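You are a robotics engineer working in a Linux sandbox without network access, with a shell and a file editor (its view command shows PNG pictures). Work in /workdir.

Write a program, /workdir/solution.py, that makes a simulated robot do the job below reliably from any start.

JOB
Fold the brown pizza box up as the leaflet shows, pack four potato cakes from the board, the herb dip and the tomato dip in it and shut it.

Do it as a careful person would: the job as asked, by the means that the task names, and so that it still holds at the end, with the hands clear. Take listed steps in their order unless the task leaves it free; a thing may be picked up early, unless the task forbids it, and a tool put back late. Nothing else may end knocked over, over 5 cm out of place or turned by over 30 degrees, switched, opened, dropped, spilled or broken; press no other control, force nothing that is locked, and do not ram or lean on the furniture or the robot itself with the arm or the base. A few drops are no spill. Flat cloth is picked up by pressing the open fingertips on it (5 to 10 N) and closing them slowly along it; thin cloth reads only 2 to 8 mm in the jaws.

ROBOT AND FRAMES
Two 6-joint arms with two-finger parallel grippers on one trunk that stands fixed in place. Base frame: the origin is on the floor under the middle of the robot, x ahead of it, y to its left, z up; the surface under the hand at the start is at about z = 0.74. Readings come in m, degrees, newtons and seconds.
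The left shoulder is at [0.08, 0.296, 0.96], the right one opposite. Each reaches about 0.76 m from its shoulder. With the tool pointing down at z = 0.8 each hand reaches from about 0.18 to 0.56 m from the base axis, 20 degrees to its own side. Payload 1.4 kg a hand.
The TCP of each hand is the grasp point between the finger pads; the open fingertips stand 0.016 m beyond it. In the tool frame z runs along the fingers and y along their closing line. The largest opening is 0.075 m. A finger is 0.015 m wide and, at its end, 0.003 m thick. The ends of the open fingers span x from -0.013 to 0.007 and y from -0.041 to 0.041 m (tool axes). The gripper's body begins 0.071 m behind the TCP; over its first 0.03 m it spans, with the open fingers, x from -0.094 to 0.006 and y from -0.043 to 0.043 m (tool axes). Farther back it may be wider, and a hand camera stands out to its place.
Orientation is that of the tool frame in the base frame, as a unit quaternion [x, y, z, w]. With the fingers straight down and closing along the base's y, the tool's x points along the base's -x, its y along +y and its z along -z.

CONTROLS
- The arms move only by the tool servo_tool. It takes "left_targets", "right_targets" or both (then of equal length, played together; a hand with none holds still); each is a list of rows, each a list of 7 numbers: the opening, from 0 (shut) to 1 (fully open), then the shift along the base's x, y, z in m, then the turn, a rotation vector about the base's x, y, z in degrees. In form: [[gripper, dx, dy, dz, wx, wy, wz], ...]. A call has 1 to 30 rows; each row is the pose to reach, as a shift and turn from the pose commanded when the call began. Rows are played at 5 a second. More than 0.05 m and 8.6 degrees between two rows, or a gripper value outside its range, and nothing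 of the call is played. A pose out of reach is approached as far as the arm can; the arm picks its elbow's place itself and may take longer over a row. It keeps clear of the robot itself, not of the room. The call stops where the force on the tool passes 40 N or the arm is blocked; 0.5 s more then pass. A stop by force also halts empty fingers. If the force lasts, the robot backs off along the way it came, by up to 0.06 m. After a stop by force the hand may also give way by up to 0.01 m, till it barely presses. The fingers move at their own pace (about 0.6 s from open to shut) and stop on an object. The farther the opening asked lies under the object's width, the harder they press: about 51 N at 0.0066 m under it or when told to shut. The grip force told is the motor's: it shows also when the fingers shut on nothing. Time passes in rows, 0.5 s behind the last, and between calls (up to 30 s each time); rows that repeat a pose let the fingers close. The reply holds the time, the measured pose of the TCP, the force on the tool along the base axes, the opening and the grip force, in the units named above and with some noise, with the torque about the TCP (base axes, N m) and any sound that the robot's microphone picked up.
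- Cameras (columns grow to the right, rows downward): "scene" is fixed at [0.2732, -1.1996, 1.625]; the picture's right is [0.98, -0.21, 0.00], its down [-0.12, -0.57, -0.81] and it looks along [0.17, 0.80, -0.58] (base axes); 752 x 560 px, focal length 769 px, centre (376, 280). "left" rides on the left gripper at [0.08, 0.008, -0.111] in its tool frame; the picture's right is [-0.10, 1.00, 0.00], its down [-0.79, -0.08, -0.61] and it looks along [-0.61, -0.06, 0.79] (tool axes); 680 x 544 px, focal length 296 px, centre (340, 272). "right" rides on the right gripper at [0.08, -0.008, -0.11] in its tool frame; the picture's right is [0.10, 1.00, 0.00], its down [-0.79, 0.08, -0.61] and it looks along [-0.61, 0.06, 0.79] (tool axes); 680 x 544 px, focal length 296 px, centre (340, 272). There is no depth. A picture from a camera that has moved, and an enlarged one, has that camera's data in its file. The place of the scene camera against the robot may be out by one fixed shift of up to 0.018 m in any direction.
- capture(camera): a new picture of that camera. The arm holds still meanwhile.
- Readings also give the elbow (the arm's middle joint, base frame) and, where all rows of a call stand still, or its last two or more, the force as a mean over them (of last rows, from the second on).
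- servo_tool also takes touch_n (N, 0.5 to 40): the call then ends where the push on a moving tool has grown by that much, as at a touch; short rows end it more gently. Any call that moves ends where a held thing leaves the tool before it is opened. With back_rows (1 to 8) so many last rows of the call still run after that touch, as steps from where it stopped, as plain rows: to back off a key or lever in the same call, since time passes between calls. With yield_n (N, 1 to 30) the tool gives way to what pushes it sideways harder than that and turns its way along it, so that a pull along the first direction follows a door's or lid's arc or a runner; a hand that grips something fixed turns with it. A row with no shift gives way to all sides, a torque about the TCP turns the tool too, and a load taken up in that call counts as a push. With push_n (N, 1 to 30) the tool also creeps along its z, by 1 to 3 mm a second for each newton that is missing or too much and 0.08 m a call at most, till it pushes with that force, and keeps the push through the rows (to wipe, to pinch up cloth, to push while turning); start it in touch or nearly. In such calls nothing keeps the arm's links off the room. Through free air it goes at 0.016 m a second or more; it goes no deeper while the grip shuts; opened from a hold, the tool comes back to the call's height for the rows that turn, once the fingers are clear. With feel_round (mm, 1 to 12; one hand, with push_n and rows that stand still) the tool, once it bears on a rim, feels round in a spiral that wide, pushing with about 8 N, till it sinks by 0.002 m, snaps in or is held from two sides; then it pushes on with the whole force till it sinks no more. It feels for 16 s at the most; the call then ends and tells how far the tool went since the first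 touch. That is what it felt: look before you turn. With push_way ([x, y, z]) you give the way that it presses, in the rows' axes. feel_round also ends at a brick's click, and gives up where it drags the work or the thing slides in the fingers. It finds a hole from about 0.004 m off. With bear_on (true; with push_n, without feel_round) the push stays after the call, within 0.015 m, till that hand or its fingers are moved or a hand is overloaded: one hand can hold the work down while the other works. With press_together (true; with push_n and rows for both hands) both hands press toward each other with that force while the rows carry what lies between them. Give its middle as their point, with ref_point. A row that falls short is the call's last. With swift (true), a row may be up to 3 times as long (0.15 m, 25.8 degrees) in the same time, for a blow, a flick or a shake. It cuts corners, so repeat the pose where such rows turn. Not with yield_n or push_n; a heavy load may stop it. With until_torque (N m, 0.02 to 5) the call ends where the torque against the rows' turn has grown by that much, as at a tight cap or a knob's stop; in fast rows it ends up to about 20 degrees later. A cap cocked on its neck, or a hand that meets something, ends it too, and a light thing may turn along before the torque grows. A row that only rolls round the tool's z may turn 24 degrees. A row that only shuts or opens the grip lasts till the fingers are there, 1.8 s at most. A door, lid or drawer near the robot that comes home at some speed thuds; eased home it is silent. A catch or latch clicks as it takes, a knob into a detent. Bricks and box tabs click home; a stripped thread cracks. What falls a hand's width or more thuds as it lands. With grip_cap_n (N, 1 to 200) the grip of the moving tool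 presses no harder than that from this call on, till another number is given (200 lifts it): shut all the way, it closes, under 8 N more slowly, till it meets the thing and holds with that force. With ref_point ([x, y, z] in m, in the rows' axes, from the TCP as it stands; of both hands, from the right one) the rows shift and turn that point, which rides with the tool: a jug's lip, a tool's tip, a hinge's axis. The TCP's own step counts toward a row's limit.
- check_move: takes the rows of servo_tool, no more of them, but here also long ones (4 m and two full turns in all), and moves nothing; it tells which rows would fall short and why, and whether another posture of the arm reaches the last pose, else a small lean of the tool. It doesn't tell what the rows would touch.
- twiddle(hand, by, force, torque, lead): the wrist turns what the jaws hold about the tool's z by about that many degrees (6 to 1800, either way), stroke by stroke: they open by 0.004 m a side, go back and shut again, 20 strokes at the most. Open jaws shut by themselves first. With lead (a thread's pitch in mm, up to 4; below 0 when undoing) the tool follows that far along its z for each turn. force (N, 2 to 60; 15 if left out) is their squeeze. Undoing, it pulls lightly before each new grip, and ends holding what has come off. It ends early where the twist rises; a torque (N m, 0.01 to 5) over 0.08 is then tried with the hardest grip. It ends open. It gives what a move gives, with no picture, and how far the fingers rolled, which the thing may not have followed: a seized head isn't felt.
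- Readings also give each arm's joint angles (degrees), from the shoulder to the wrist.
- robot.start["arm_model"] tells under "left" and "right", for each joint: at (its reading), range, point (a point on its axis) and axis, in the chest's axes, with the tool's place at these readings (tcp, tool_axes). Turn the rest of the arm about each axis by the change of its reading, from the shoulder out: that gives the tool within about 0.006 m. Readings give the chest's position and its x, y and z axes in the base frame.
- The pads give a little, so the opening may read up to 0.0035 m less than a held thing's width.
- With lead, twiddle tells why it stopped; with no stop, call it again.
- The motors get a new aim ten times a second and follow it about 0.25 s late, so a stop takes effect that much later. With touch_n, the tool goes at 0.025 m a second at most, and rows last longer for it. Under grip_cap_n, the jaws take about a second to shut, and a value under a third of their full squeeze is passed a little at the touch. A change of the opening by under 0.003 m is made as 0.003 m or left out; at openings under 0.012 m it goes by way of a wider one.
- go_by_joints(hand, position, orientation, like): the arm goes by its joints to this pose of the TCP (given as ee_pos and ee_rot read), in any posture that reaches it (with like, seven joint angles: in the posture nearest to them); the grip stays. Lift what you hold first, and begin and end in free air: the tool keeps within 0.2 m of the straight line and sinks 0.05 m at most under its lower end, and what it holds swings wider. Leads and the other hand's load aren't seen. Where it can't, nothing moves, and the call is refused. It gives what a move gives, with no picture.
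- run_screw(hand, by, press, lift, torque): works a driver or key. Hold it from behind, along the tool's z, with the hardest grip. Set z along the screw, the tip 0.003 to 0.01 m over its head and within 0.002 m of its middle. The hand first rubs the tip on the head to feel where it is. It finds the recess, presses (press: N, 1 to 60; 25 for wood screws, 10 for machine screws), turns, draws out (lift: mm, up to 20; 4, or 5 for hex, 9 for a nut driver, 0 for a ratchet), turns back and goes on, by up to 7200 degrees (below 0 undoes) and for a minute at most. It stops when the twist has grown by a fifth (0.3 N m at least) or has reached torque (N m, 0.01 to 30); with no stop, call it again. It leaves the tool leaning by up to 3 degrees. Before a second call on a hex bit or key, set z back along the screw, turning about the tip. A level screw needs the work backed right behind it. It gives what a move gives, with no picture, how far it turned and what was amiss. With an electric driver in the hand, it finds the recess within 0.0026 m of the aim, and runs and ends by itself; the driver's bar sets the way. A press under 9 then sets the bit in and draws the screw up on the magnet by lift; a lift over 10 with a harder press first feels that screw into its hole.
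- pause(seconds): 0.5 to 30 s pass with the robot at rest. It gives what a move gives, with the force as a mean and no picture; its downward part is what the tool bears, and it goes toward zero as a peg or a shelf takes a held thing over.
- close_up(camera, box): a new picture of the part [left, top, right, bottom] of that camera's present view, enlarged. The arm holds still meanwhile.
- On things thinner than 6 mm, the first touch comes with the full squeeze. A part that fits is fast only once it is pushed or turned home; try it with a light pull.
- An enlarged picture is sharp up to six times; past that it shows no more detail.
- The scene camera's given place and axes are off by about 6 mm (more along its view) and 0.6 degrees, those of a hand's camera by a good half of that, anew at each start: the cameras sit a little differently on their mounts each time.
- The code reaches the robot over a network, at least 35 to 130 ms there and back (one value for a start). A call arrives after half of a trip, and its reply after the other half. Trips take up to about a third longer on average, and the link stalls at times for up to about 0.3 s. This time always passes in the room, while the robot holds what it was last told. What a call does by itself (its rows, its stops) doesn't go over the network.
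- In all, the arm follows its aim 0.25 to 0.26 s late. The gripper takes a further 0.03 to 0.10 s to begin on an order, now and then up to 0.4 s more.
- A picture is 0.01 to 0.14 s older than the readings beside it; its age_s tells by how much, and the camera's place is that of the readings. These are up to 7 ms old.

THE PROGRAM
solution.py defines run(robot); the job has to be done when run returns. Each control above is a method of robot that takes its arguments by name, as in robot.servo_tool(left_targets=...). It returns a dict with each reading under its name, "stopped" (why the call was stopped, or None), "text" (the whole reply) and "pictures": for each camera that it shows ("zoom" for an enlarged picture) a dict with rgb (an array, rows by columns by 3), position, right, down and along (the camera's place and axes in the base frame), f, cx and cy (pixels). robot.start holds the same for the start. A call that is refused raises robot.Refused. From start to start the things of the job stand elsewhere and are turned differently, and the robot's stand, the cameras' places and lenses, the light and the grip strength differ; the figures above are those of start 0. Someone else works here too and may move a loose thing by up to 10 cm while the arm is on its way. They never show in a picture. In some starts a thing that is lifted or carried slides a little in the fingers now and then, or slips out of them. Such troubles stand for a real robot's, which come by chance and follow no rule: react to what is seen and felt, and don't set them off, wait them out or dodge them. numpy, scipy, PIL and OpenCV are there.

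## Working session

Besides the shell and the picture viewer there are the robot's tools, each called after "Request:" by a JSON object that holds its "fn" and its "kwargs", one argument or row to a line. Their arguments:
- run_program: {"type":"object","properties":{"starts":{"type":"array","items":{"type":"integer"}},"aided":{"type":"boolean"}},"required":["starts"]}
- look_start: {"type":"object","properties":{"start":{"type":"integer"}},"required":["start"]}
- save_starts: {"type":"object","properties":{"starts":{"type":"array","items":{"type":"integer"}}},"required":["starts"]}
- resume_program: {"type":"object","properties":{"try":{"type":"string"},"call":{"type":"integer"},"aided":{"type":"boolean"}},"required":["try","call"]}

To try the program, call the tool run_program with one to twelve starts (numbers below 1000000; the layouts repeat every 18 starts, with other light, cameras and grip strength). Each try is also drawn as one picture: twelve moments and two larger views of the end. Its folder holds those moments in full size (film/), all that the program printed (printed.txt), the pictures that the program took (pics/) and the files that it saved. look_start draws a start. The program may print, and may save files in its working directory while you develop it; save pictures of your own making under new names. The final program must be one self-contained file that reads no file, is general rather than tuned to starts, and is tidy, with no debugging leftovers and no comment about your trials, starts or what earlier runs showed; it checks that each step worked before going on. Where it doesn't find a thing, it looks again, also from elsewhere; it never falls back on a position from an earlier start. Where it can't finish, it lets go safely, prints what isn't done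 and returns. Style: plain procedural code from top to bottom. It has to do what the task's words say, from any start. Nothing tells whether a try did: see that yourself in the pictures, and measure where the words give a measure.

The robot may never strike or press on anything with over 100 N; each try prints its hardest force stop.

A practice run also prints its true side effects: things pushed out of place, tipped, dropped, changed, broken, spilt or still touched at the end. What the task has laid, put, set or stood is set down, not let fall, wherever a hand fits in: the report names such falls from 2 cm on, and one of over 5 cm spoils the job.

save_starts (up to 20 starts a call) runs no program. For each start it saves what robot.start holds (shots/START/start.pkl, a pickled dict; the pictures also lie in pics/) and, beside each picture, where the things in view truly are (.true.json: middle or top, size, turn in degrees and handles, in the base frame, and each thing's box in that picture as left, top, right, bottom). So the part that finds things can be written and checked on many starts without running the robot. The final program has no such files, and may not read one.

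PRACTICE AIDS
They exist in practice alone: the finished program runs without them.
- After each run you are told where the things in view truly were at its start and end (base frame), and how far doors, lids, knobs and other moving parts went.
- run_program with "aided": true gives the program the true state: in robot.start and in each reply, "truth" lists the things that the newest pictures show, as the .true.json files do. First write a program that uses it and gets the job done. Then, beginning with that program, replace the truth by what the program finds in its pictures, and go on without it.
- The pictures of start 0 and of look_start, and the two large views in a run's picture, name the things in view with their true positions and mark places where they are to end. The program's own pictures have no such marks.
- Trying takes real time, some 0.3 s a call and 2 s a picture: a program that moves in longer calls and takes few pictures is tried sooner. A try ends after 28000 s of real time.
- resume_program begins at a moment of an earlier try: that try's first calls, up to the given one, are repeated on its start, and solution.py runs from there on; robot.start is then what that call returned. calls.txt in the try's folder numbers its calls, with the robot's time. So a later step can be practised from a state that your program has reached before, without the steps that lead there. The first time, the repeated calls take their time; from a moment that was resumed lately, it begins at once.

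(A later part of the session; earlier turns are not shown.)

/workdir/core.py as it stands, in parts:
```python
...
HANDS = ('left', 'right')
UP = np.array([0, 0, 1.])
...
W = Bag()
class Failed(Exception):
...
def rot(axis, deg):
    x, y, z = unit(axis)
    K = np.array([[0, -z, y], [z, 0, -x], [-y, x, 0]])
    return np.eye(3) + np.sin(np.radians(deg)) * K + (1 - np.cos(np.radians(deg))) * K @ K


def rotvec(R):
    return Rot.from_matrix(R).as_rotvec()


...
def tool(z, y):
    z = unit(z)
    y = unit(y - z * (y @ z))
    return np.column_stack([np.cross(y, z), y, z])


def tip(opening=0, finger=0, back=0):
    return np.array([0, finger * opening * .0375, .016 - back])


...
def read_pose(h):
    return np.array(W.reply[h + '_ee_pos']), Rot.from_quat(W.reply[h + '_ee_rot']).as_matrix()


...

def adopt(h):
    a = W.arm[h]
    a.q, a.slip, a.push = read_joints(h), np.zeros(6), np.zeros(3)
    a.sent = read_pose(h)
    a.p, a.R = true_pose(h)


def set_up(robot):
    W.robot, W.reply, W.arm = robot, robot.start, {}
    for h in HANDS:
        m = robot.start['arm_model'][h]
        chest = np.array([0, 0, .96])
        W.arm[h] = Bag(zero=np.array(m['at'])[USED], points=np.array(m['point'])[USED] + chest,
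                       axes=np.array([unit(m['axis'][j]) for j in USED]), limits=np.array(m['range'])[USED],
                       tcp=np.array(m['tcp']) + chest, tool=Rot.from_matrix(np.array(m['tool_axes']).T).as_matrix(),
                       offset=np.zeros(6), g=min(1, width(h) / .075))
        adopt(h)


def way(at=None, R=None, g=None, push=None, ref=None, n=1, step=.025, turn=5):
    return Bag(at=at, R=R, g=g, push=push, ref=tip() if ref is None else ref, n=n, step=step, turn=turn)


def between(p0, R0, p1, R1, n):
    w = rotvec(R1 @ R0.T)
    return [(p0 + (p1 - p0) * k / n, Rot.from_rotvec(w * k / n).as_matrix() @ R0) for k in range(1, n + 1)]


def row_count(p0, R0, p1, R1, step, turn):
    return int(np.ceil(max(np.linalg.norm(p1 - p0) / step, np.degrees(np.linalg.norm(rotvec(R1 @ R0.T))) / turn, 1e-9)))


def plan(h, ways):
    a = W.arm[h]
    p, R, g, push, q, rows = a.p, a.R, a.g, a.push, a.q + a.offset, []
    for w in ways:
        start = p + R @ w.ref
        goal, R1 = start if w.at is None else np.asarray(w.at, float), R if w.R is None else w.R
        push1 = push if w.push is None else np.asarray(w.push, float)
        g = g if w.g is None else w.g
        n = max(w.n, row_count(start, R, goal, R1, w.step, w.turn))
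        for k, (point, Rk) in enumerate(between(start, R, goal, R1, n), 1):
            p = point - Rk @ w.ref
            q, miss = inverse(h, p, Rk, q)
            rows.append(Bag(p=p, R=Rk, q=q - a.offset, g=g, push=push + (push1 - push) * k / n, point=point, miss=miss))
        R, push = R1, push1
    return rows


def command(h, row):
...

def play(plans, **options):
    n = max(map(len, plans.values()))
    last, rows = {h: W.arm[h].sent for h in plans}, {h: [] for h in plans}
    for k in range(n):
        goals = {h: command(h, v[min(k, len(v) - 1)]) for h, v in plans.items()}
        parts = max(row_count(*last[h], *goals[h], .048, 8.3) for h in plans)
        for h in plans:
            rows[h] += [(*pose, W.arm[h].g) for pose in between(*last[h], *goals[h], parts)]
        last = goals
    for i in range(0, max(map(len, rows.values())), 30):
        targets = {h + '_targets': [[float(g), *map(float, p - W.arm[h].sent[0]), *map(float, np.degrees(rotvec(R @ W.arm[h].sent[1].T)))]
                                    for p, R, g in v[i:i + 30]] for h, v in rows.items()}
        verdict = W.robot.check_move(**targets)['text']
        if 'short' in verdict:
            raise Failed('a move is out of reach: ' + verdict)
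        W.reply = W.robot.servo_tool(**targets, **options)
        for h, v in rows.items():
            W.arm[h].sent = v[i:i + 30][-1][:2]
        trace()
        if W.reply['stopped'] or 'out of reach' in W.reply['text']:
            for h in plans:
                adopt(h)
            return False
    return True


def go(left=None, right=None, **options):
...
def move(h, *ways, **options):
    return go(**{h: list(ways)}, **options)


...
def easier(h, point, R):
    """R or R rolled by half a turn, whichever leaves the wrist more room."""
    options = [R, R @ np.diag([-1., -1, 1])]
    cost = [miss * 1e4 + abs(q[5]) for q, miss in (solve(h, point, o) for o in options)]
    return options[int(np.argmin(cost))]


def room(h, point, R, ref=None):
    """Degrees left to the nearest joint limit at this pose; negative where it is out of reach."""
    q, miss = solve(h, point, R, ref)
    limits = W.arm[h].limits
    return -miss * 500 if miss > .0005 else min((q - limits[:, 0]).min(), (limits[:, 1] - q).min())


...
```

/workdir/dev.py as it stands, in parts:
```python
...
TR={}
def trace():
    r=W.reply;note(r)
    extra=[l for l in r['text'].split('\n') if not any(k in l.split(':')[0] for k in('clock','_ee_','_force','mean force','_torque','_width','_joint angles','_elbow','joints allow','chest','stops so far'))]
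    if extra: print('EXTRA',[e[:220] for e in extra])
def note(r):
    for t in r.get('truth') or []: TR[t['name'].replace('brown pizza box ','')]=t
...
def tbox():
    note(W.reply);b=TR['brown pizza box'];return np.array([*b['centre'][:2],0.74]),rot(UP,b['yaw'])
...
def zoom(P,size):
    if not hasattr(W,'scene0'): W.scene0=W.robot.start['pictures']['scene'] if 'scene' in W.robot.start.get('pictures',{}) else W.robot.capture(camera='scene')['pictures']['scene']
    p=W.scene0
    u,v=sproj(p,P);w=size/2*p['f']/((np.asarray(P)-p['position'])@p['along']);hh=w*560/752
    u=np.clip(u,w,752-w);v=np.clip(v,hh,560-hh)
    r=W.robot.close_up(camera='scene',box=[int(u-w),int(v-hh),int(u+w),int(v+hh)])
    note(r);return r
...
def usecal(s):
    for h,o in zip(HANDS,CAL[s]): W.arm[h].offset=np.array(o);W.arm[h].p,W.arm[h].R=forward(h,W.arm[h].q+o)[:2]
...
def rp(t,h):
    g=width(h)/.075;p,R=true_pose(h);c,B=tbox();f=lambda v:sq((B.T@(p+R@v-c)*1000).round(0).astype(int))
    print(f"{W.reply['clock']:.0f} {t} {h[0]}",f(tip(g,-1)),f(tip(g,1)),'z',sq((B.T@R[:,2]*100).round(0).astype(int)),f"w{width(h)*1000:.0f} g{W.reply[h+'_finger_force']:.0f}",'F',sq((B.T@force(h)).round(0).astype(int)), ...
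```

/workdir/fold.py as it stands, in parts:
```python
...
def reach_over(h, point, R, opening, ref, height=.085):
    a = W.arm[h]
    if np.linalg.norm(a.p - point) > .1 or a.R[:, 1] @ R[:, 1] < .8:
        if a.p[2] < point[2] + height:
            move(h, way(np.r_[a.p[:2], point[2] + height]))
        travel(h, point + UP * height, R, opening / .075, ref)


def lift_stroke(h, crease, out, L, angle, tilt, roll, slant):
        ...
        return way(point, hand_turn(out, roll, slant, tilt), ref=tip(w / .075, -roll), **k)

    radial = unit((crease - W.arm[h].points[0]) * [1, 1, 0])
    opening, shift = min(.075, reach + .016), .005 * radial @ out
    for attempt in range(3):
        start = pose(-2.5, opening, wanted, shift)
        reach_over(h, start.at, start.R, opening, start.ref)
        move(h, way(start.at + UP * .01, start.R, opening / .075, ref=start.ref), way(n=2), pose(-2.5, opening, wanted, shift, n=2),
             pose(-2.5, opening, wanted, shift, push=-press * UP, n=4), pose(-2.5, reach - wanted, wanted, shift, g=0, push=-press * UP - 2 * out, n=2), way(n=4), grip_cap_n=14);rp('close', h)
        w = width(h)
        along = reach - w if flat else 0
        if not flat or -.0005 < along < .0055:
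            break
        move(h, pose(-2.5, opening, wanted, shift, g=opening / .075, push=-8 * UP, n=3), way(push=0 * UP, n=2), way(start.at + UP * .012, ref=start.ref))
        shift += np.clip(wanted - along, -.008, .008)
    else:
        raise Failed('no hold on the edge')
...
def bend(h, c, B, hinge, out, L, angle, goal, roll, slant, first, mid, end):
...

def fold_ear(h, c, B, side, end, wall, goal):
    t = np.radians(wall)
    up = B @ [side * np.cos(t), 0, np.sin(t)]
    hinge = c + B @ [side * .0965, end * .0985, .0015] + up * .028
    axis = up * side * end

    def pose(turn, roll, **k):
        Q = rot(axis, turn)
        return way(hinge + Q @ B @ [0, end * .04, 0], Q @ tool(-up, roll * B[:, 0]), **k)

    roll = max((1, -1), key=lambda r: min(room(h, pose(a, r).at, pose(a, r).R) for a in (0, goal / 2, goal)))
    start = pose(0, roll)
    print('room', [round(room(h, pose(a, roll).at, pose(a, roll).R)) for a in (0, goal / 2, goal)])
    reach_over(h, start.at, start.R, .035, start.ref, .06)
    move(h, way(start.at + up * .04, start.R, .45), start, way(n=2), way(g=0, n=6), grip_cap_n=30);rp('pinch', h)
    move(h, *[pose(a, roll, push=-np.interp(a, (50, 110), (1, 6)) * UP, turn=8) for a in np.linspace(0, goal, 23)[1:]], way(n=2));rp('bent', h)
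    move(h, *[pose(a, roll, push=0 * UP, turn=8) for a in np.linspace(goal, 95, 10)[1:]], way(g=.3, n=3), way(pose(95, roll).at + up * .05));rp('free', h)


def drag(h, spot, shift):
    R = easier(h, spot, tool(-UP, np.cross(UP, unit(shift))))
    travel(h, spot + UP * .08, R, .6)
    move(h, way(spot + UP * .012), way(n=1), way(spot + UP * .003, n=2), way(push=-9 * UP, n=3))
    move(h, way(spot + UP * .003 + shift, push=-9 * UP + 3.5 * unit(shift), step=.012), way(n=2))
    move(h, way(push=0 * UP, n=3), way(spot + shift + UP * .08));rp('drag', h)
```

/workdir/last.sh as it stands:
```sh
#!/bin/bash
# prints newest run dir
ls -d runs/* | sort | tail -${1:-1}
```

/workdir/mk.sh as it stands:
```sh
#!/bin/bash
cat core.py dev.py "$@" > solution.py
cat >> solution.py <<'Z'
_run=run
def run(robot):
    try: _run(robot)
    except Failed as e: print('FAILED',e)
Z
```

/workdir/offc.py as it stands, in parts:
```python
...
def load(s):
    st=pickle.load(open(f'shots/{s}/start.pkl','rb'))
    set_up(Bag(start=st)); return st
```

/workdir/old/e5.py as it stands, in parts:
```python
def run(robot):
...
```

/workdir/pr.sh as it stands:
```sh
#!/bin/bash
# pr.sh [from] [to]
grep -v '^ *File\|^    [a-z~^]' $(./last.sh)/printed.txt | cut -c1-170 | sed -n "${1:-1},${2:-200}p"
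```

Request:
{"fn": "run_program", "kwargs": {
  "starts": [3],
  "aided": true
}}

```text
start 3: the program ran to its end; ended at 146 s after 81 calls; force stops 0; side effects: none; picture: runs/028_start3/film.png
truly, at the start (base frame, m): brown pizza box middle [0.457, -0.194, 0.741], turned 170.0 degrees; potato cake middle [0.482, 0.121, 0.758], turned -156.0 degrees; brown pizza box inside top [0.457, -0.195, 0.743], turned 170.0 degrees; potato cake middle [0.421, 0.182, 0.758], turned 134.0 degrees; potato cake middle [0.485, 0.241, 0.758], turned -86.0 degrees; potato cake middle [0.546, 0.181, 0.758], turned -16.0 degrees; herb dip middle [0.55, 0.305, 0.761], turned -46.0 degrees; tomato dip middle [0.609, 0.243, 0.761], turned -46.0 degrees; brown pizza box right front ear middle [0.359, -0.047, 0.741], turned to -0.0 degrees (shut 90.0, open 0.0); brown pizza box right side middle [0.337, -0.173, 0.741], turned to 0.0 degrees (shut 90.0, open 0.0); brown pizza box front wall middle [0.479, -0.068, 0.741], turned to -0.0 degrees (shut 90.0, open 0.0); brown pizza box wall top middle [0.484, -0.04, 0.741], turned to -0.0 degrees (shut 90.0, open 0.0); board middle [0.516, 0.213, 0.744], turned -46.0 degrees; brown pizza box inner wall middle [0.489, -0.012, 0.741], turned to 0.0 degrees (shut 90.0, open 0.0); brown pizza box right back ear middle [0.315, -0.298, 0.741], turned to 0.0 degrees (shut 90.0, open 0.0); brown pizza box back wall middle [0.436, -0.319, 0.741], turned to -0.0 degrees (shut 90.0, open 0.0)
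truly, at the end (base frame, m): brown pizza box middle [0.4, -0.204, 0.742], turned -179.0 degrees; potato cake middle [0.482, 0.121, 0.758], turned -156.0 degrees; brown pizza box inside top [0.4, -0.206, 0.743], turned -179.0 degrees; potato cake middle [0.421, 0.182, 0.758], turned 134.0 degrees; potato cake middle [0.485, 0.241, 0.758], turned -86.0 degrees; potato cake middle [0.546, 0.181, 0.758], turned -16.0 degrees; herb dip middle [0.55, 0.305, 0.761], turned -46.0 degrees; tomato dip middle [0.609, 0.243, 0.761], turned -46.0 degrees; brown pizza box left side middle [0.501, -0.202, 0.767], turned to 78.6 degrees (shut 90.0, open 0.0); brown pizza box left back ear middle [0.504, -0.329, 0.766], turned to -1.9 degrees (shut 90.0, open 0.0); brown pizza box back wall middle [0.402, -0.331, 0.742], turned to -0.0 degrees (shut 90.0, open 0.0); brown pizza box left front ear middle [0.5, -0.075, 0.766], turned to -1.7 degrees (shut 90.0, open 0.0); brown pizza box right side middle [0.297, -0.206, 0.766], turned to 75.3 degrees (shut 90.0, open 0.0); brown pizza box front wall middle [0.398, -0.077, 0.742], turned to 0.0 degrees (shut 90.0, open 0.0); brown pizza box right back ear middle [0.298, -0.333, 0.766], turned to -1.1 degrees (shut 90.0, open 0.0); brown pizza box left lid wing middle [0.516, -0.455, 0.742], turned to 0.4 degrees (shut 90.0, open 0.0)
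truly, parts that move: brown pizza box right front ear turns from 90 (shut) to 0 (open) degrees: -0 at the start, -9.7 to 0.3 on the way, -1.2 at the end; brown pizza box right side turns from 90 (shut) to 0 (open) degrees: 0 at the start, 0 to 141.5 on the way, 75.3 at the end; brown pizza box front wall turns from 90 (shut) to 0 (open) degrees: -0 at the start, -0 to 0.9 on the way, 0 at the end; brown pizza box wall top turns from 90 (shut) to 0 (open) degrees: -0 at the start, -0.1 to -0 on the way, -0 at the end; brown pizza box inner wall turns from 90 (shut) to 0 (open) degrees: 0 at the start, 0 to 0 on the way, -0 at the end; brown pizza box right back ear turns from 90 (shut) to 0 (open) degrees: 0 at the start, -9.8 to 0.3 on the way, -1.1 at the end; brown pizza box back wall turns from 90 (shut) to 0 (open) degrees: -0 at the start, -0.6 to 0.2 on the way, -0 at the end; brown pizza box left back ear turns from 90 (shut) to 0 (open) degrees: 0 at the start, -13.9 to 0.4 on the way, -1.9 at the end
-100 w43 g11 F 6,0,18 @411,-218,741 171 t0 rs=30
49 rot r 93,-27,6 120,-26,30 z 67,2,-74 w36 g9 F 3,1,12 @411,-218,741 171 t0 rs=80
52 free r 104,-26,19 179,-25,19 z -1,1,-100 w75 g0 F -3,-3,-2 @412,-218,741 171 t0 rs=38
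56 close r 94,-27,0 125,-27,-2 z -6,1,-100 w32 g3 F 4,1,16 @411,-217,741 171 t0 rs=47
60 rot r 93,-28,2 102,-28,8 z 60,2,-80 w12 g20 F 8,2,13 @423,-217,741 170 t0 rs=111
63 free r 99,-27,19 174,-29,18 z -1,1,-100 w75 g0 F -4,-3,-2 @409,-214,741 173 t0 rs=56
EXTRA ['stopped in row 11 (right hand): the held thing left the tool; the commanded pose is now the measured one']
68 fork r 105,-28,22 120,-28,20 z -9,-25,-96 w14 g7 F 1,0,2 @406,-213,741 173 t0 rs=56
70 pinch r 94,-28,27 97,-28,27 z -9,-27,-96 w2 g32 F 4,0,2 @408,-210,742 173 t0 rs=84
IK short right 0.0035 [ 12.  68.  74.  89.  54. -72.]
75 bent r 72,-28,19 74,-28,21 z 79,-27,-55 w3 g31 F 3,0,6 @380,-217,741 165 t0 rbe=-10 rfe=-9 rs=141
81 back r 94,-27,28 96,-27,27 z -6,-26,-96 w2 g29 F 1,0,4 @390,-229,742 179 t0 rs=86
83 free r 72,-31,94 102,-30,91 z -10,-28,-96 w30 g0 F 1,0,-2 @394,-228,742 179 t0 rs=76
91 close r -148,38,-4 -101,39,-1 z 5,-1,-100 w48 g12 F -3,-1,19 @396,-228,741 178 t0 rs=76
96 rot r -99,39,0 -99,39,0 z -79,-1,-62 w0 g21 F -2,-1,8 @392,-228,741 179 t0 ls=4 rs=76
100 free r -188,37,20 -113,37,20 z 0,-1,-100 w74 g0 F 6,1,0 @388,-229,741 179 t0 ls=4
104 close r -148,39,-4 -100,39,-1 z 5,-2,-100 w48 g16 F -4,-2,18 @390,-229,741 179 t0 ls=4 rs=76
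108 rot r -125,39,39 -98,39,0 z -83,0,-56 w46 g9 F 0,0,14 @384,-230,741 180 t0 ls=61 rs=76
113 free r -186,41,20 -111,39,20 z 0,0,-100 w75 g0 F 6,0,1 @384,-230,741 180 t0 ls=28
116 close r -142,38,-3 -96,38,-1 z 5,-1,-100 w46 g9 F -5,-1,15 @385,-230,741 180 t0 ls=28 rs=76
121 rot r -117,39,33 -96,39,2 z -83,0,-56 w38 g10 F 1,0,15 @384,-230,741 180 t0 ls=91 rs=76
125 free r -183,37,20 -108,37,20 z 0,0,-100 w75 g0 F 6,0,2 @382,-231,741 180 t0 ls=44 rs=76
129 fork r -139,39,19 -118,39,19 z 0,0,-100 w21 g0 F -1,1,2 @377,-231,741 180 t0 ls=44 rs=76
131 pinch r -103,39,36 -101,39,36 z 0,1,-100 w2 g28 F -5,-1,3 @377,-232,741 180 t0 ls=88 rs=75
138 bent r -73,39,27 -71,39,22 z -92,2,-38 w6 g32 F 2,0,6 @414,-233,741 180 t0 lbe=-14 lfe=-14 ls=143 rs=75
144 back r -102,39,36 -100,39,37 z 4,1,-100 w2 g30 F -2,1,5 @402,-204,742 181 t0 lbe=-2 lfe=-2 ls=87 rs=75
146 free r -116,36,87 -86,36,88 z 5,-1,-100 w30 g0 F 0,1,-2 @400,-204,742 181 t0 lbe=-2 lfe=-2 ls=79 rs=75
room [3, -8, -6]
FAILED the right hand cannot reach [ 0.5   -0.064  0.829]
```

```bash
cd /workdir; python3 - <<'E'
import pickle,json
st=pickle.load(open('shots/3/start.pkl','rb'))
import numpy as np
def conv(o):
    if isinstance(o,dict): return {k:conv(v) for k,v in o.items()}
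    return np.asarray(o).tolist() if not isinstance(o,str) else o
m=conv(st['arm_model'])
sc={k:conv(v) for k,v in st['pictures']['scene'].items() if k!='rgb'}
s=open('dev.py').read()
s+='\nMODEL='+repr(m)+'''
def begin(robot,s=3):
    resumed='arm_model' not in robot.start
    if resumed: robot.start['arm_model']=MODEL
    set_up(robot);usecal(s);note(robot.start)
    if resumed:
        for h in HANDS:
            p,R=W.arm[h].sent
            W.reply=robot.go_by_joints(hand=h,position=list(map(float,p)),orientation=list(map(float,Rot.from_matrix(R).as_quat())),like=list(robot.start[h+'_joint angles']))
        zoom(np.array([.4,-.2,.74]),.5)
'''
open('dev.py','w').write(s)
s=open('core.py').read()
a=s.index('def play'); b=s.index('def go(')
print(s[a:b][:0])
E
tail -8 runs/028_start3/calls.txt; python3 - <<'E'
import pickle
st=pickle.load(open('/workdir/shots/3/start.pkl','rb'));print(list(st.keys()))
E
```

```text
74 131.1 s servo_tool
75 131.2 s check_move
76 137.7 s servo_tool
77 137.8 s check_move
78 143.8 s servo_tool
79 143.8 s check_move
80 146.2 s servo_tool
81 146.2 s close_up
['stopped', 'text', 'clock', 'left_ee_pos', 'left_ee_rot', 'left_wrist_force', 'left_ft_torque', 'left_gripper_width', 'left_finger_force', 'left_joint angles', 'left_elbow', 'right_ee_pos', 'right_ee_rot', 'right_wrist_force', 'right_ft_torque', 'right_gripper_width', 'right_finger_force', 'right_joint angles', 'right_elbow', 'chest position', 'chest axes', 'pictures', 'arm_model']
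```

```bash
cd /workdir; python3 - <<'E'
s=open('core.py').read()
a=s.index('def play'); b=s.index('def go(')
s=s[:a]+'''def play(plans, holding=False, **options):
    """Send the planned rows; False where the robot stopped early."""
    last, rows, origin = {h: W.arm[h].sent for h in plans}, {h: [] for h in plans}, []
    for k in range(max(map(len, plans.values()))):
        goals = {h: command(h, v[min(k, len(v) - 1)]) for h, v in plans.items()}
        parts = max(row_count(*last[h], *goals[h], .048, 8.3) for h in plans)
        for h in plans:
            rows[h] += [(*pose, W.arm[h].g) for pose in between(*last[h], *goals[h], parts)]
        origin += [k] * parts
        last = goals
    for i in range(0, len(origin), 30):
        targets = {h + '_targets': [[float(g), *map(float, p - W.arm[h].sent[0]), *map(float, np.degrees(rotvec(R @ W.arm[h].sent[1].T)))]
                                    for p, R, g in v[i:i + 30]] for h, v in rows.items()}
        verdict = W.robot.check_move(**targets)['text']
        if 'short' in verdict:
            for h in plans:
                adopt(h, W.arm[h].sent)
            raise Failed('a move is out of reach: ' + verdict)
        W.reply = W.robot.servo_tool(**targets, **options)
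        for h, v in rows.items():
            W.arm[h].sent = v[i:i + 30][-1][:2]
        trace()
        if W.reply['stopped'] or 'out of reach' in W.reply['text']:
            for h in plans:
                adopt(h)
            row = re.search(r'stopped in row (\\d+).*left the tool', W.reply['text'])
            if row and not holding:
                k = origin[min(i + int(row[1]), len(origin) - 1)]
                return play({h: v[min(k, len(v) - 1):] for h, v in plans.items()}, **options)
            return False
    return True


'''+s[b:]
s=s.replace('import numpy as np','import re\nimport numpy as np',1)
s=s.replace('def adopt(h):','def adopt(h, sent=None):').replace('a.sent = read_pose(h)','a.sent = sent or read_pose(h)')
open('core.py','w').write(s)
s=open('fold.py').read()
a=s.index('def fold_ear'); b=s.index('def drag')
s=s[:a]+'''def fold_ear(h, c, B, side, end, wall, goal, press):
    hinge = c + B @ [side * .0965, end * .0985, .029]
    leaning = B[:, 0] * side * .038 * np.cos(np.radians(wall))

    def pose(turn, roll, shift=0, **k):
        Q = rot(UP * side * end, turn)
        return way(hinge + Q @ B @ [0, end * .04, 0] + shift, Q @ tool(-UP, roll * B[:, 0]), turn=8, **k)

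    roll = max((1, -1), key=lambda r: min(room(h, pose(a, r).at, pose(a, r).R) for a in (0, goal / 2, goal)))
    start = pose(0, roll, leaning)
    print('room', [round(room(h, pose(a, roll).at, pose(a, roll).R)) for a in (0, goal / 2, goal)])
    reach_over(h, start.at, start.R, .035, start.ref, .05)
    move(h, way(start.at + UP * .04, start.R, .45), start, way(n=2), way(g=.1, n=2), pose(0, roll, g=0, n=3), way(n=2), grip_cap_n=35);rp('pinch', h)
    move(h, *[pose(a, roll, push=-np.interp(a, (50, 110), (1, press)) * UP) for a in np.linspace(0, goal, 23)[1:]], way(n=2));rp('bent', h)
    move(h, *[pose(a, roll, push=0 * UP) for a in np.linspace(goal, 90, 11)[1:]], way(g=.3, n=3), way(pose(90, roll).at + UP * .05));rp('free', h)


def carry(h, c, B, grip, across, c2, B2):
    R = easier(h, c + B @ grip, tool(-UP, B @ across))
    reach_over(h, c + B @ grip, R, .05, tip(), .06)
    move(h, way(c + B @ grip + UP * .04, R, .6), way(c + B @ grip), way(n=1), way(g=0, n=6), grip_cap_n=35)
    move(h, way(c + B @ grip + UP * .004), way(c2 + B2 @ grip + UP * .004, B2 @ B.T @ R, step=.015, turn=4), way(c2 + B2 @ grip, n=2))
    move(h, way(g=.5, n=3), way(c2 + B2 @ grip + UP * .05));rp('carry', h)


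def P(x,y,yaw): return np.array([x,y,.74]),rot(UP,yaw)


'''+s[b:]
open('fold.py','w').write(s)
open('e5.py','w').write('''def run(robot):
    begin(robot);h='right'
    carry(h,*tbox(),np.array([-.1,.02,.025]),np.array([1,0,0]),*P(.385,-.28,180))
    for sg,name in((-1,'left side'),(1,'right side')):
        for end in(-1,1):
            zoom(tbox()[0],.35)
            fold_ear(h,*tbox(),sg,end,TR[name]['now'],160,6 if sg<0 else 1)
    zoom(tbox()[0],.4)
''')
E
./mk.sh fold.py e5.py
```

```text
(no output)
```

Request:
{"fn": "resume_program", "kwargs": {
  "try": "028_start3",
  "call": 80,
  "aided": true
}}

```text
start 3: the program ran to its end; ended at 201 s after 31 calls; force stops 0; side effects: none; picture: runs/029_start3/film.png
truly, at the start (base frame, m): brown pizza box middle [0.457, -0.194, 0.741], turned 170.0 degrees; potato cake middle [0.482, 0.121, 0.758], turned -156.0 degrees; brown pizza box inside top [0.457, -0.195, 0.743], turned 170.0 degrees; potato cake middle [0.421, 0.182, 0.758], turned 134.0 degrees; potato cake middle [0.485, 0.241, 0.758], turned -86.0 degrees; potato cake middle [0.546, 0.181, 0.758], turned -16.0 degrees; herb dip middle [0.55, 0.305, 0.761], turned -46.0 degrees; tomato dip middle [0.609, 0.243, 0.761], turned -46.0 degrees; brown pizza box right front ear middle [0.359, -0.047, 0.741], turned to -0.0 degrees (shut 90.0, open 0.0); brown pizza box right side middle [0.337, -0.173, 0.741], turned to 0.0 degrees (shut 90.0, open 0.0); brown pizza box front wall middle [0.479, -0.068, 0.741], turned to -0.0 degrees (shut 90.0, open 0.0); brown pizza box wall top middle [0.484, -0.04, 0.741], turned to -0.0 degrees (shut 90.0, open 0.0); board middle [0.516, 0.213, 0.744], turned -46.0 degrees;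 brown pizza box inner wall middle [0.489, -0.012, 0.741], turned to 0.0 degrees (shut 90.0, open 0.0); brown pizza box right back ear middle [0.315, -0.298, 0.741], turned to 0.0 degrees (shut 90.0, open 0.0); brown pizza box back wall middle [0.436, -0.319, 0.741], turned to -0.0 degrees (shut 90.0, open 0.0)
truly, at the end (base frame, m): brown pizza box middle [0.308, -0.262, 0.741], turned -177.0 degrees; potato cake middle [0.482, 0.121, 0.758], turned -156.0 degrees; brown pizza box inside top [0.308, -0.263, 0.743], turned -177.0 degrees; potato cake middle [0.421, 0.182, 0.758], turned 134.0 degrees; potato cake middle [0.485, 0.241, 0.758], turned -86.0 degrees; potato cake middle [0.546, 0.181, 0.758], turned -16.0 degrees; herb dip middle [0.55, 0.305, 0.761], turned -46.0 degrees; tomato dip middle [0.609, 0.243, 0.761], turned -46.0 degrees; brown pizza box right front ear middle [0.199, -0.14, 0.766], turned to -1.1 degrees (shut 90.0, open 0.0); brown pizza box front wall middle [0.302, -0.135, 0.742], turned to 0.0 degrees (shut 90.0, open 0.0); brown pizza box wall top middle [0.301, -0.106, 0.742], turned to -0.0 degrees (shut 90.0, open 0.0); brown pizza box inner wall middle [0.299, -0.077, 0.742], turned to -0.0 degrees (shut 90.0, open 0.0); brown pizza box right side middle [0.205, -0.267, 0.766], turned to 75.1 degrees (shut 90.0, open 0.0); brown pizza box left front ear middle [0.379, -0.154, 0.774], turned to 79.1 degrees (shut 90.0, open 0.0); brown pizza box left side middle [0.412, -0.257, 0.766], turned to 74.6 degrees (shut 90.0, open 0.0); brown pizza box right back ear middle [0.211, -0.394, 0.766], turned to -1.1 degrees (shut 90.0, open 0.0)
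truly, parts that move: brown pizza box right front ear turns from 90 (shut) to 0 (open) degrees: -0 at the start, -9.7 to 0.3 on the way, -1.1 at the end; brown pizza box right side turns from 90 (shut) to 0 (open) degrees: 0 at the start, 0 to 141.5 on the way, 75.1 at the end; brown pizza box front wall turns from 90 (shut) to 0 (open) degrees: -0 at the start, -0 to 1.6 on the way, 0 at the end; brown pizza box wall top turns from 90 (shut) to 0 (open) degrees: -0 at the start, -0.1 to -0 on the way, -0 at the end; brown pizza box inner wall turns from 90 (shut) to 0 (open) degrees: 0 at the start, 0 to 0 on the way, -0 at the end; brown pizza box right back ear turns from 90 (shut) to 0 (open) degrees: 0 at the start, -9.8 to 0.3 on the way, -1.1 at the end; brown pizza box back wall turns from 90 (shut) to 0 (open) degrees: -0 at the start, -0.6 to 0.2 on the way, -0 at the end; brown pizza box left back ear turns from 90 (shut) to 0 (open) degrees: 0 at the start, -13.9 to 1.5 on the way, 0.7 at the end
156 carry r -130,16,89 -93,16,88 z -2,-1,-100 w37 g0 F -1,0,-2 @377,-278,741 179 t0 lbe=-2 lfe=-2 ls=79 rs=75
room [12, 39, 39]
168 pinch r -103,-140,40 -105,-140,40 z 0,1,-100 w2 g33 F -4,-1,-1 @374,-280,744 181 t2 lbe=-2 lfe=-3 ls=89 rs=75
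174 bent r -83,-65,40 -81,-66,40 z 1,0,-100 w2 g32 F -1,-1,7 @380,-288,741 186 t0 lbe=-2 lfe=153 ls=90 rs=75
178 free r -68,-93,93 -71,-115,93 z -3,0,-100 w22 g0 F 0,0,-2 @378,-288,742 186 t0 lbe=-2 lfe=80 ls=79 rs=75
room [12, 39, 40]
187 pinch r -120,138,41 -120,138,41 z -1,1,-100 w0 g26 F -7,1,0 @357,-287,741 185 t0 lfe=79 ls=72 rs=75
193 bent r -147,86,30 -147,86,30 z 2,3,-100 w0 g26 F -2,0,1 @309,-261,741 183 t0 lfe=79 ls=74
197 free r -132,136,90 -131,114,90 z -2,2,-100 w22 g0 F 1,0,-4 @308,-262,741 183 t0 lfe=79 ls=75 rs=75
room [38, 42, 22]
FAILED a move is out of reach: right hand would fall short: row 1, 2, 3, 4, 5, 6, 7, 8, 9, 10, 11, 12 (row 1: the arm would meet the robot's body; short by 0.015 m and 2.0 degrees; no clear posture reaches the last pose from here; it does with the tool turned by [-11.0, 10.0, 0.0] degrees about the base axes)
```

```bash
cd /workdir; python3 - <<'E'
s=open('dev.py').read()
s=s.replace("""            p,R=W.arm[h].sent
""","""            p,R=W.arm[h].sent;p=p+UP*.025
""")
s=s.replace("""like=list(robot.start[h+'_joint angles']))
""","""like=list(robot.start[h+'_joint angles']))
            adopt(h,(p,R));print('sync',h,(read_pose(h)[0]-p)*1000,np.degrees(rotvec(read_pose(h)[1]@R.T)),W.reply['text'][:0])
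""")
open('dev.py','w').write(s)
E
./mk.sh fold.py e5.py
```

```text
(no output)
```

Request:
{"fn": "resume_program", "kwargs": {
  "try": "028_start3",
  "call": 80,
  "aided": true
}}

```text
start 3: the program ran to its end; ended at 234 s after 46 calls; force stops 0; side effects: none; picture: runs/030_start3/film.png
truly, at the start (base frame, m): brown pizza box middle [0.457, -0.194, 0.741], turned 170.0 degrees; potato cake middle [0.482, 0.121, 0.758], turned -156.0 degrees; brown pizza box inside top [0.457, -0.195, 0.743], turned 170.0 degrees; potato cake middle [0.421, 0.182, 0.758], turned 134.0 degrees; potato cake middle [0.485, 0.241, 0.758], turned -86.0 degrees; potato cake middle [0.546, 0.181, 0.758], turned -16.0 degrees; herb dip middle [0.55, 0.305, 0.761], turned -46.0 degrees; tomato dip middle [0.609, 0.243, 0.761], turned -46.0 degrees; brown pizza box right front ear middle [0.359, -0.047, 0.741], turned to -0.0 degrees (shut 90.0, open 0.0); brown pizza box right side middle [0.337, -0.173, 0.741], turned to 0.0 degrees (shut 90.0, open 0.0); brown pizza box front wall middle [0.479, -0.068, 0.741], turned to -0.0 degrees (shut 90.0, open 0.0); brown pizza box wall top middle [0.484, -0.04, 0.741], turned to -0.0 degrees (shut 90.0, open 0.0); board middle [0.516, 0.213, 0.744], turned -46.0 degrees; brown pizza box inner wall middle [0.489, -0.012, 0.741], turned to 0.0 degrees (shut 90.0, open 0.0); brown pizza box right back ear middle [0.315, -0.298, 0.741], turned to 0.0 degrees (shut 90.0, open 0.0); brown pizza box back wall middle [0.436, -0.319, 0.741], turned to -0.0 degrees (shut 90.0, open 0.0)
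truly, at the end (base frame, m): brown pizza box middle [0.439, -0.224, 0.742], turned 173.0 degrees; potato cake middle [0.482, 0.121, 0.758], turned -156.0 degrees; brown pizza box inside top [0.439, -0.226, 0.743], turned 173.0 degrees; potato cake middle [0.421, 0.182, 0.758], turned 134.0 degrees; potato cake middle [0.485, 0.241, 0.758], turned -86.0 degrees; potato cake middle [0.546, 0.181, 0.758], turned -16.0 degrees; herb dip middle [0.55, 0.305, 0.761], turned -46.0 degrees; tomato dip middle [0.609, 0.243, 0.761], turned -46.0 degrees; brown pizza box right back ear middle [0.318, -0.336, 0.765], turned to -0.1 degrees (shut 90.0, open 0.0); brown pizza box right lid wing middle [0.296, -0.461, 0.742], turned to 0.7 degrees (shut 90.0, open 0.0); brown pizza box back wall middle [0.423, -0.35, 0.741], turned to 0.0 degrees (shut 90.0, open 0.0); brown pizza box right side middle [0.334, -0.211, 0.765], turned to 67.5 degrees (shut 90.0, open 0.0); brown pizza box lid middle [0.408, -0.471, 0.741], turned to -0.0 degrees (shut 90.0, open 0.0); brown pizza box left back ear middle [0.499, -0.337, 0.772], turned to 78.2 degrees (shut 90.0, open 0.0); brown pizza box right front ear middle [0.373, -0.113, 0.776], turned to 82.3 degrees (shut 90.0, open 0.0); brown pizza box lid flap middle [0.393, -0.588, 0.742], turned to 0.1 degrees (shut 90.0, open 0.0)
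truly, parts that move: brown pizza box right front ear turns from 90 (shut) to 0 (open) degrees: -0 at the start, -1.1 to 158.1 on the way, 82.3 at the end; brown pizza box right side turns from 90 (shut) to 0 (open) degrees: 0 at the start, 0 to 87.9 on the way, 67.5 at the end; brown pizza box front wall turns from 90 (shut) to 0 (open) degrees: -0 at the start, -0 to 1.5 on the way, 0.6 at the end; brown pizza box wall top turns from 90 (shut) to 0 (open) degrees: -0 at the start, -0 to -0 on the way, 0 at the end; brown pizza box inner wall turns from 90 (shut) to 0 (open) degrees: 0 at the start, 0 to 0 on the way, -0 at the end; brown pizza box right back ear turns from 90 (shut) to 0 (open) degrees: 0 at the start, -1.1 to 1.8 on the way, -0.1 at the end; brown pizza box back wall turns from 90 (shut) to 0 (open) degrees: -0 at the start, -0.2 to 0.9 on the way, 0 at the end; brown pizza box left side turns from 90 (shut) to 0 (open) degrees: 78.6 at the start, 78.6 to 92 on the way, 78.7 at the end
156 carry r -131,16,90 -94,16,89 z -2,-1,-100 w37 g0 F -1,0,-2 @377,-278,741 179 t0 lbe=-2 lfe=-2 ls=79 rs=75
room [12, 39, 39]
168 pinch r -104,-141,42 -106,-141,42 z 0,1,-100 w2 g33 F -5,-1,0 @373,-280,744 181 t2 lbe=-2 lfe=-3 ls=87 rs=75
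174 bent r -86,-64,42 -84,-64,42 z 1,0,-100 w2 g31 F -3,-2,8 @373,-280,742 181 t0 lbe=-2 lfe=158 ls=91 rs=75
178 free r -67,-90,93 -69,-112,93 z -3,0,-100 w22 g0 F -1,0,-2 @372,-280,742 182 t0 lbe=-2 lfe=82 ls=79 rs=75
room [16, 41, 42]
187 pinch r -107,138,43 -104,138,43 z -1,1,-100 w2 g32 F -6,1,0 @366,-278,743 180 t1 lbe=-3 lfe=82 ls=87 rs=75
193 bent r -78,64,42 -80,63,42 z 1,2,-100 w2 g33 F -2,1,9 @382,-265,741 173 t0 lbe=150 lfe=82 ls=92 rs=75
197 free r -70,114,91 -67,92,90 z -3,2,-100 w22 g0 F 1,1,-4 @381,-265,742 172 t0 lbe=78 lfe=82 ls=79 rs=75
room [53, 51, 26]
206 pinch r 94,-137,43 96,-137,43 z -2,1,-100 w2 g33 F 4,3,1 @377,-262,742 171 t0 lfe=82 ls=79 rs=87
212 bent r 80,-65,43 78,-65,43 z -2,0,-100 w2 g32 F -2,-1,1 @377,-265,742 171 t0 lfe=82 ls=79 rfe=158 rs=88
216 free r 53,-91,92 53,-114,93 z -3,-1,-100 w23 g0 F 1,1,-3 @377,-264,742 170 t0 lfe=82 ls=79 rfe=83 rs=76
room [31, 47, 36]
225 pinch r 116,134,39 116,134,39 z 3,2,-100 w0 g33 F 4,1,1 @381,-261,741 173 t0 lbe=78 ls=79 rbe=2 rfe=83 rs=68
230 bent r 143,107,43 143,107,43 z -1,1,-100 w0 g33 F -4,-1,-1 @439,-223,742 172 t0 lbe=78 ls=79 rfe=82 rs=68
234 free r 116,154,91 115,132,91 z -3,2,-100 w22 g0 F 0,0,-3 @439,-224,742 173 t0 lbe=78 rfe=82 rs=68
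```

```bash
cd /workdir; ./pr.sh 1 4; cat runs/030_start3/calls.txt | sed -n 1,6p; grep -n "def usecal" -A2 dev.py; grep -n "def begin" -A10 dev.py | cut -c1-200
```

```text
156 carry r -131,16,90 -94,16,89 z -2,-1,-100 w37 g0 F -1,0,-2 @377,-278,741 179 t0 lbe=-2 lfe=-2 ls=79 rs=75
room [12, 39, 39]
168 pinch r -104,-141,42 -106,-141,42 z 0,1,-100 w2 g33 F -5,-1,0 @373,-280,744 181 t2 lbe=-2 lfe=-3 ls=87 rs=75
174 bent r -86,-64,42 -84,-64,42 z 1,0,-100 w2 g31 F -3,-2,8 @373,-280,742 181 t0 lbe=-2 lfe=158 ls=91 rs=75
1 0.1 s check_move
2 2.8 s servo_tool
3 2.9 s check_move
4 5.2 s servo_tool
5 5.3 s check_move
6 7.4 s servo_tool
26:def usecal(s):
27-    for h,o in zip(HANDS,CAL[s]): W.arm[h].offset=np.array(o);W.arm[h].p,W.arm[h].R=forward(h,W.arm[h].q+o)[:2]
28-def sq(a): return ','.join(map(str,a))
34:def begin(robot,s=3):
35-    resumed='arm_model' not in robot.start
36-    if resumed: robot.start['arm_model']=MODEL
37-    set_up(robot);usecal(s);note(robot.start)
38-    if resumed:
39-        for h in HANDS:
40-            p,R=W.arm[h].sent;p=p+UP*.025
41-            W.reply=robot.go_by_joints(hand=h,position=list(map(float,p)),orientation=list(map(float,Rot.from_matrix(R).as_quat())),like=list(robot.start[h+'_joint angles']))
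42-            adopt(h,(p,R));print('sync',h,(read_pose(h)[0]-p)*1000,np.degrees(rotvec(read_pose(h)[1]@R.T)),W.reply['text'][:0])
43-        zoom(np.array([.4,-.2,.74]),.5)
```

```bash
cd /workdir; python3 - <<'E'
import re
s=open('dev.py').read()
s=re.sub(r'\nMODEL=.*\n','\n',s)
s=s.replace("""    resumed='arm_model' not in robot.start
    if resumed: robot.start['arm_model']=MODEL
""","""    resumed=robot.start['clock']>1
""")
open('dev.py','w').write(s)
s=open('fold.py').read()
s=s.replace("push=-np.interp(a, (50, 110), (1, press)) * UP","push=-press * UP")
open('fold.py','w').write(s)
open('e5.py','w').write('''def run(robot):
    begin(robot);h='right'
    carry(h,*tbox(),np.array([-.1,.02,.025]),np.array([1,0,0]),*P(.395,-.28,180))
    for sg,name in((-1,'left side'),(1,'right side')):
        for end in(-1,1):
            zoom(tbox()[0],.35)
            fold_ear(h,*tbox(),sg,end,TR[name]['now'],162,1.5)
    zoom(tbox()[0],.4)
    carry(h,*tbox(),np.array([.1,.02,.025]),np.array([1,0,0]),*P(.40,-.19,180))
    zoom(tbox()[0],.4)
''')
E
./mk.sh fold.py e5.py
```

```text
(no output)
```

Request:
{"fn": "resume_program", "kwargs": {
  "try": "028_start3",
  "call": 80,
  "aided": true
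}}

```text
start 3: the program ran to its end; ended at 180 s after 22 calls; force stops 0; side effects: none; picture: runs/031_start3/film.png
truly, at the start (base frame, m): brown pizza box middle [0.457, -0.194, 0.741], turned 170.0 degrees; potato cake middle [0.482, 0.121, 0.758], turned -156.0 degrees; brown pizza box inside top [0.457, -0.195, 0.743], turned 170.0 degrees; potato cake middle [0.421, 0.182, 0.758], turned 134.0 degrees; potato cake middle [0.485, 0.241, 0.758], turned -86.0 degrees; potato cake middle [0.546, 0.181, 0.758], turned -16.0 degrees; herb dip middle [0.55, 0.305, 0.761], turned -46.0 degrees; tomato dip middle [0.609, 0.243, 0.761], turned -46.0 degrees; brown pizza box right front ear middle [0.359, -0.047, 0.741], turned to -0.0 degrees (shut 90.0, open 0.0); brown pizza box right side middle [0.337, -0.173, 0.741], turned to 0.0 degrees (shut 90.0, open 0.0); brown pizza box front wall middle [0.479, -0.068, 0.741], turned to -0.0 degrees (shut 90.0, open 0.0); brown pizza box wall top middle [0.484, -0.04, 0.741], turned to -0.0 degrees (shut 90.0, open 0.0); board middle [0.516, 0.213, 0.744], turned -46.0 degrees; brown pizza box inner wall middle [0.489, -0.012, 0.741], turned to 0.0 degrees (shut 90.0, open 0.0); brown pizza box right back ear middle [0.315, -0.298, 0.741], turned to 0.0 degrees (shut 90.0, open 0.0); brown pizza box back wall middle [0.436, -0.319, 0.741], turned to -0.0 degrees (shut 90.0, open 0.0)
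truly, at the end (base frame, m): brown pizza box middle [0.449, -0.319, 0.742], turned -148.0 degrees; potato cake middle [0.482, 0.121, 0.758], turned -156.0 degrees; brown pizza box inside top [0.45, -0.321, 0.743], turned -148.0 degrees; potato cake middle [0.421, 0.182, 0.758], turned 134.0 degrees; potato cake middle [0.485, 0.241, 0.758], turned -86.0 degrees; potato cake middle [0.546, 0.181, 0.758], turned -16.0 degrees; herb dip middle [0.55, 0.305, 0.761], turned -46.0 degrees; tomato dip middle [0.609, 0.243, 0.761], turned -46.0 degrees; brown pizza box left front ear middle [0.454, -0.187, 0.772], turned to 66.7 degrees (shut 90.0, open 0.0); brown pizza box front wall middle [0.381, -0.212, 0.742], turned to 0.6 degrees (shut 90.0, open 0.0); brown pizza box wall top middle [0.366, -0.187, 0.742], turned to 0.0 degrees (shut 90.0, open 0.0); brown pizza box inner wall middle [0.351, -0.163, 0.742], turned to -0.0 degrees (shut 90.0, open 0.0); brown pizza box left side middle [0.535, -0.266, 0.767], turned to 78.8 degrees (shut 90.0, open 0.0); brown pizza box right front ear middle [0.293, -0.266, 0.766], turned to -1.0 degrees (shut 90.0, open 0.0); brown pizza box right side middle [0.361, -0.374, 0.766], turned to 75.1 degrees (shut 90.0, open 0.0); brown pizza box left back ear middle [0.603, -0.373, 0.767], turned to -1.9 degrees (shut 90.0, open 0.0)
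truly, parts that move: brown pizza box right front ear turns from 90 (shut) to 0 (open) degrees: -0 at the start, -1.1 to -0 on the way, -1 at the end; brown pizza box right side turns from 90 (shut) to 0 (open) degrees: 0 at the start, 0 to 75.3 on the way, 75.1 at the end; brown pizza box front wall turns from 90 (shut) to 0 (open) degrees: -0 at the start, -0 to 0.6 on the way, 0.6 at the end; brown pizza box wall top turns from 90 (shut) to 0 (open) degrees: -0 at the start, -0 to -0 on the way, 0 at the end; brown pizza box inner wall turns from 90 (shut) to 0 (open) degrees: 0 at the start, 0 to 0 on the way, -0 at the end; brown pizza box right back ear turns from 90 (shut) to 0 (open) degrees: 0 at the start, -1.1 to 0 on the way, -1.1 at the end; brown pizza box back wall turns from 90 (shut) to 0 (open) degrees: -0 at the start, -0.2 to -0 on the way, -0.1 at the end; brown pizza box left side turns from 90 (shut) to 0 (open) degrees: 78.6 at the start, 78.6 to 90.7 on the way, 78.8 at the end
sync left [ 2.5 -0.4 -7.2] [-0.    -0.115 -0.001] 
sync right [ -1.2  -1.4 -13.8] [-0.246  0.729 -0.157] 
157 carry r -130,20,76 -92,20,76 z -2,1,-100 w37 g0 F 0,0,-2 @390,-281,742 180 t0 lbe=-2 lfe=-2 ls=79 rs=75
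room [13, 37, 38]
170 pinch r -99,-139,29 -101,-139,29 z -1,0,-100 w2 g32 F -6,-2,-1 @390,-282,742 180 t0 lbe=-2 ls=91 rs=75
175 bent r -74,-73,29 -72,-74,29 z 0,0,-100 w2 g32 F -6,3,1 @451,-321,742 212 t0 lbe=-2 lfe=130 ls=90 rs=75
180 free r -67,-105,80 -79,-124,80 z -2,1,-100 w22 g0 F 0,-1,-1 @449,-319,742 212 t0 lbe=-2 lfe=67 ls=79 rs=75
room [-16, 12, 11]
FAILED the right hand cannot reach [ 0.61  -0.381  0.819]
```

```bash
cd /workdir; python3 - <<'E'
s=open('core.py').read()
s=s.replace('''def way(at=None, R=None, g=None, push=None, ref=None, n=1, step=.025, turn=5):
    return Bag(at=at, R=R, g=g, push=push, ref=tip() if ref is None else ref, n=n, step=step, turn=turn)''','''def way(at=None, R=None, g=None, push=None, lever=0, ref=None, n=1, step=.025, turn=5):
    return Bag(at=at, R=R, g=g, push=push, lever=lever, ref=tip() if ref is None else ref, n=n, step=step, turn=turn)''')
s=s.replace("point=point, miss=miss))","point=point + w.lever, miss=miss))")
open('core.py','w').write(s)
s=open('fold.py').read()
s=s.replace("""    move(h, *[pose(a, roll, push=-press * UP) for a in np.linspace(0, goal, 23)[1:]], way(n=2));rp('bent', h)""",
"""    lever = lambda a: c + B @ [side * .0965, 0, 0] - pose(a, roll).at
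    move(h, *[pose(a, roll, push=-press * UP, lever=lever(a)) for a in [*np.linspace(0, goal, 23), goal, goal]]);rp('bent', h)""")
open('fold.py','w').write(s)
s=open('e5.py').read().replace('162,1.5','162,3.5')
open('e5.py','w').write(s)
E
./mk.sh fold.py e5.py
```

```text
(no output)
```

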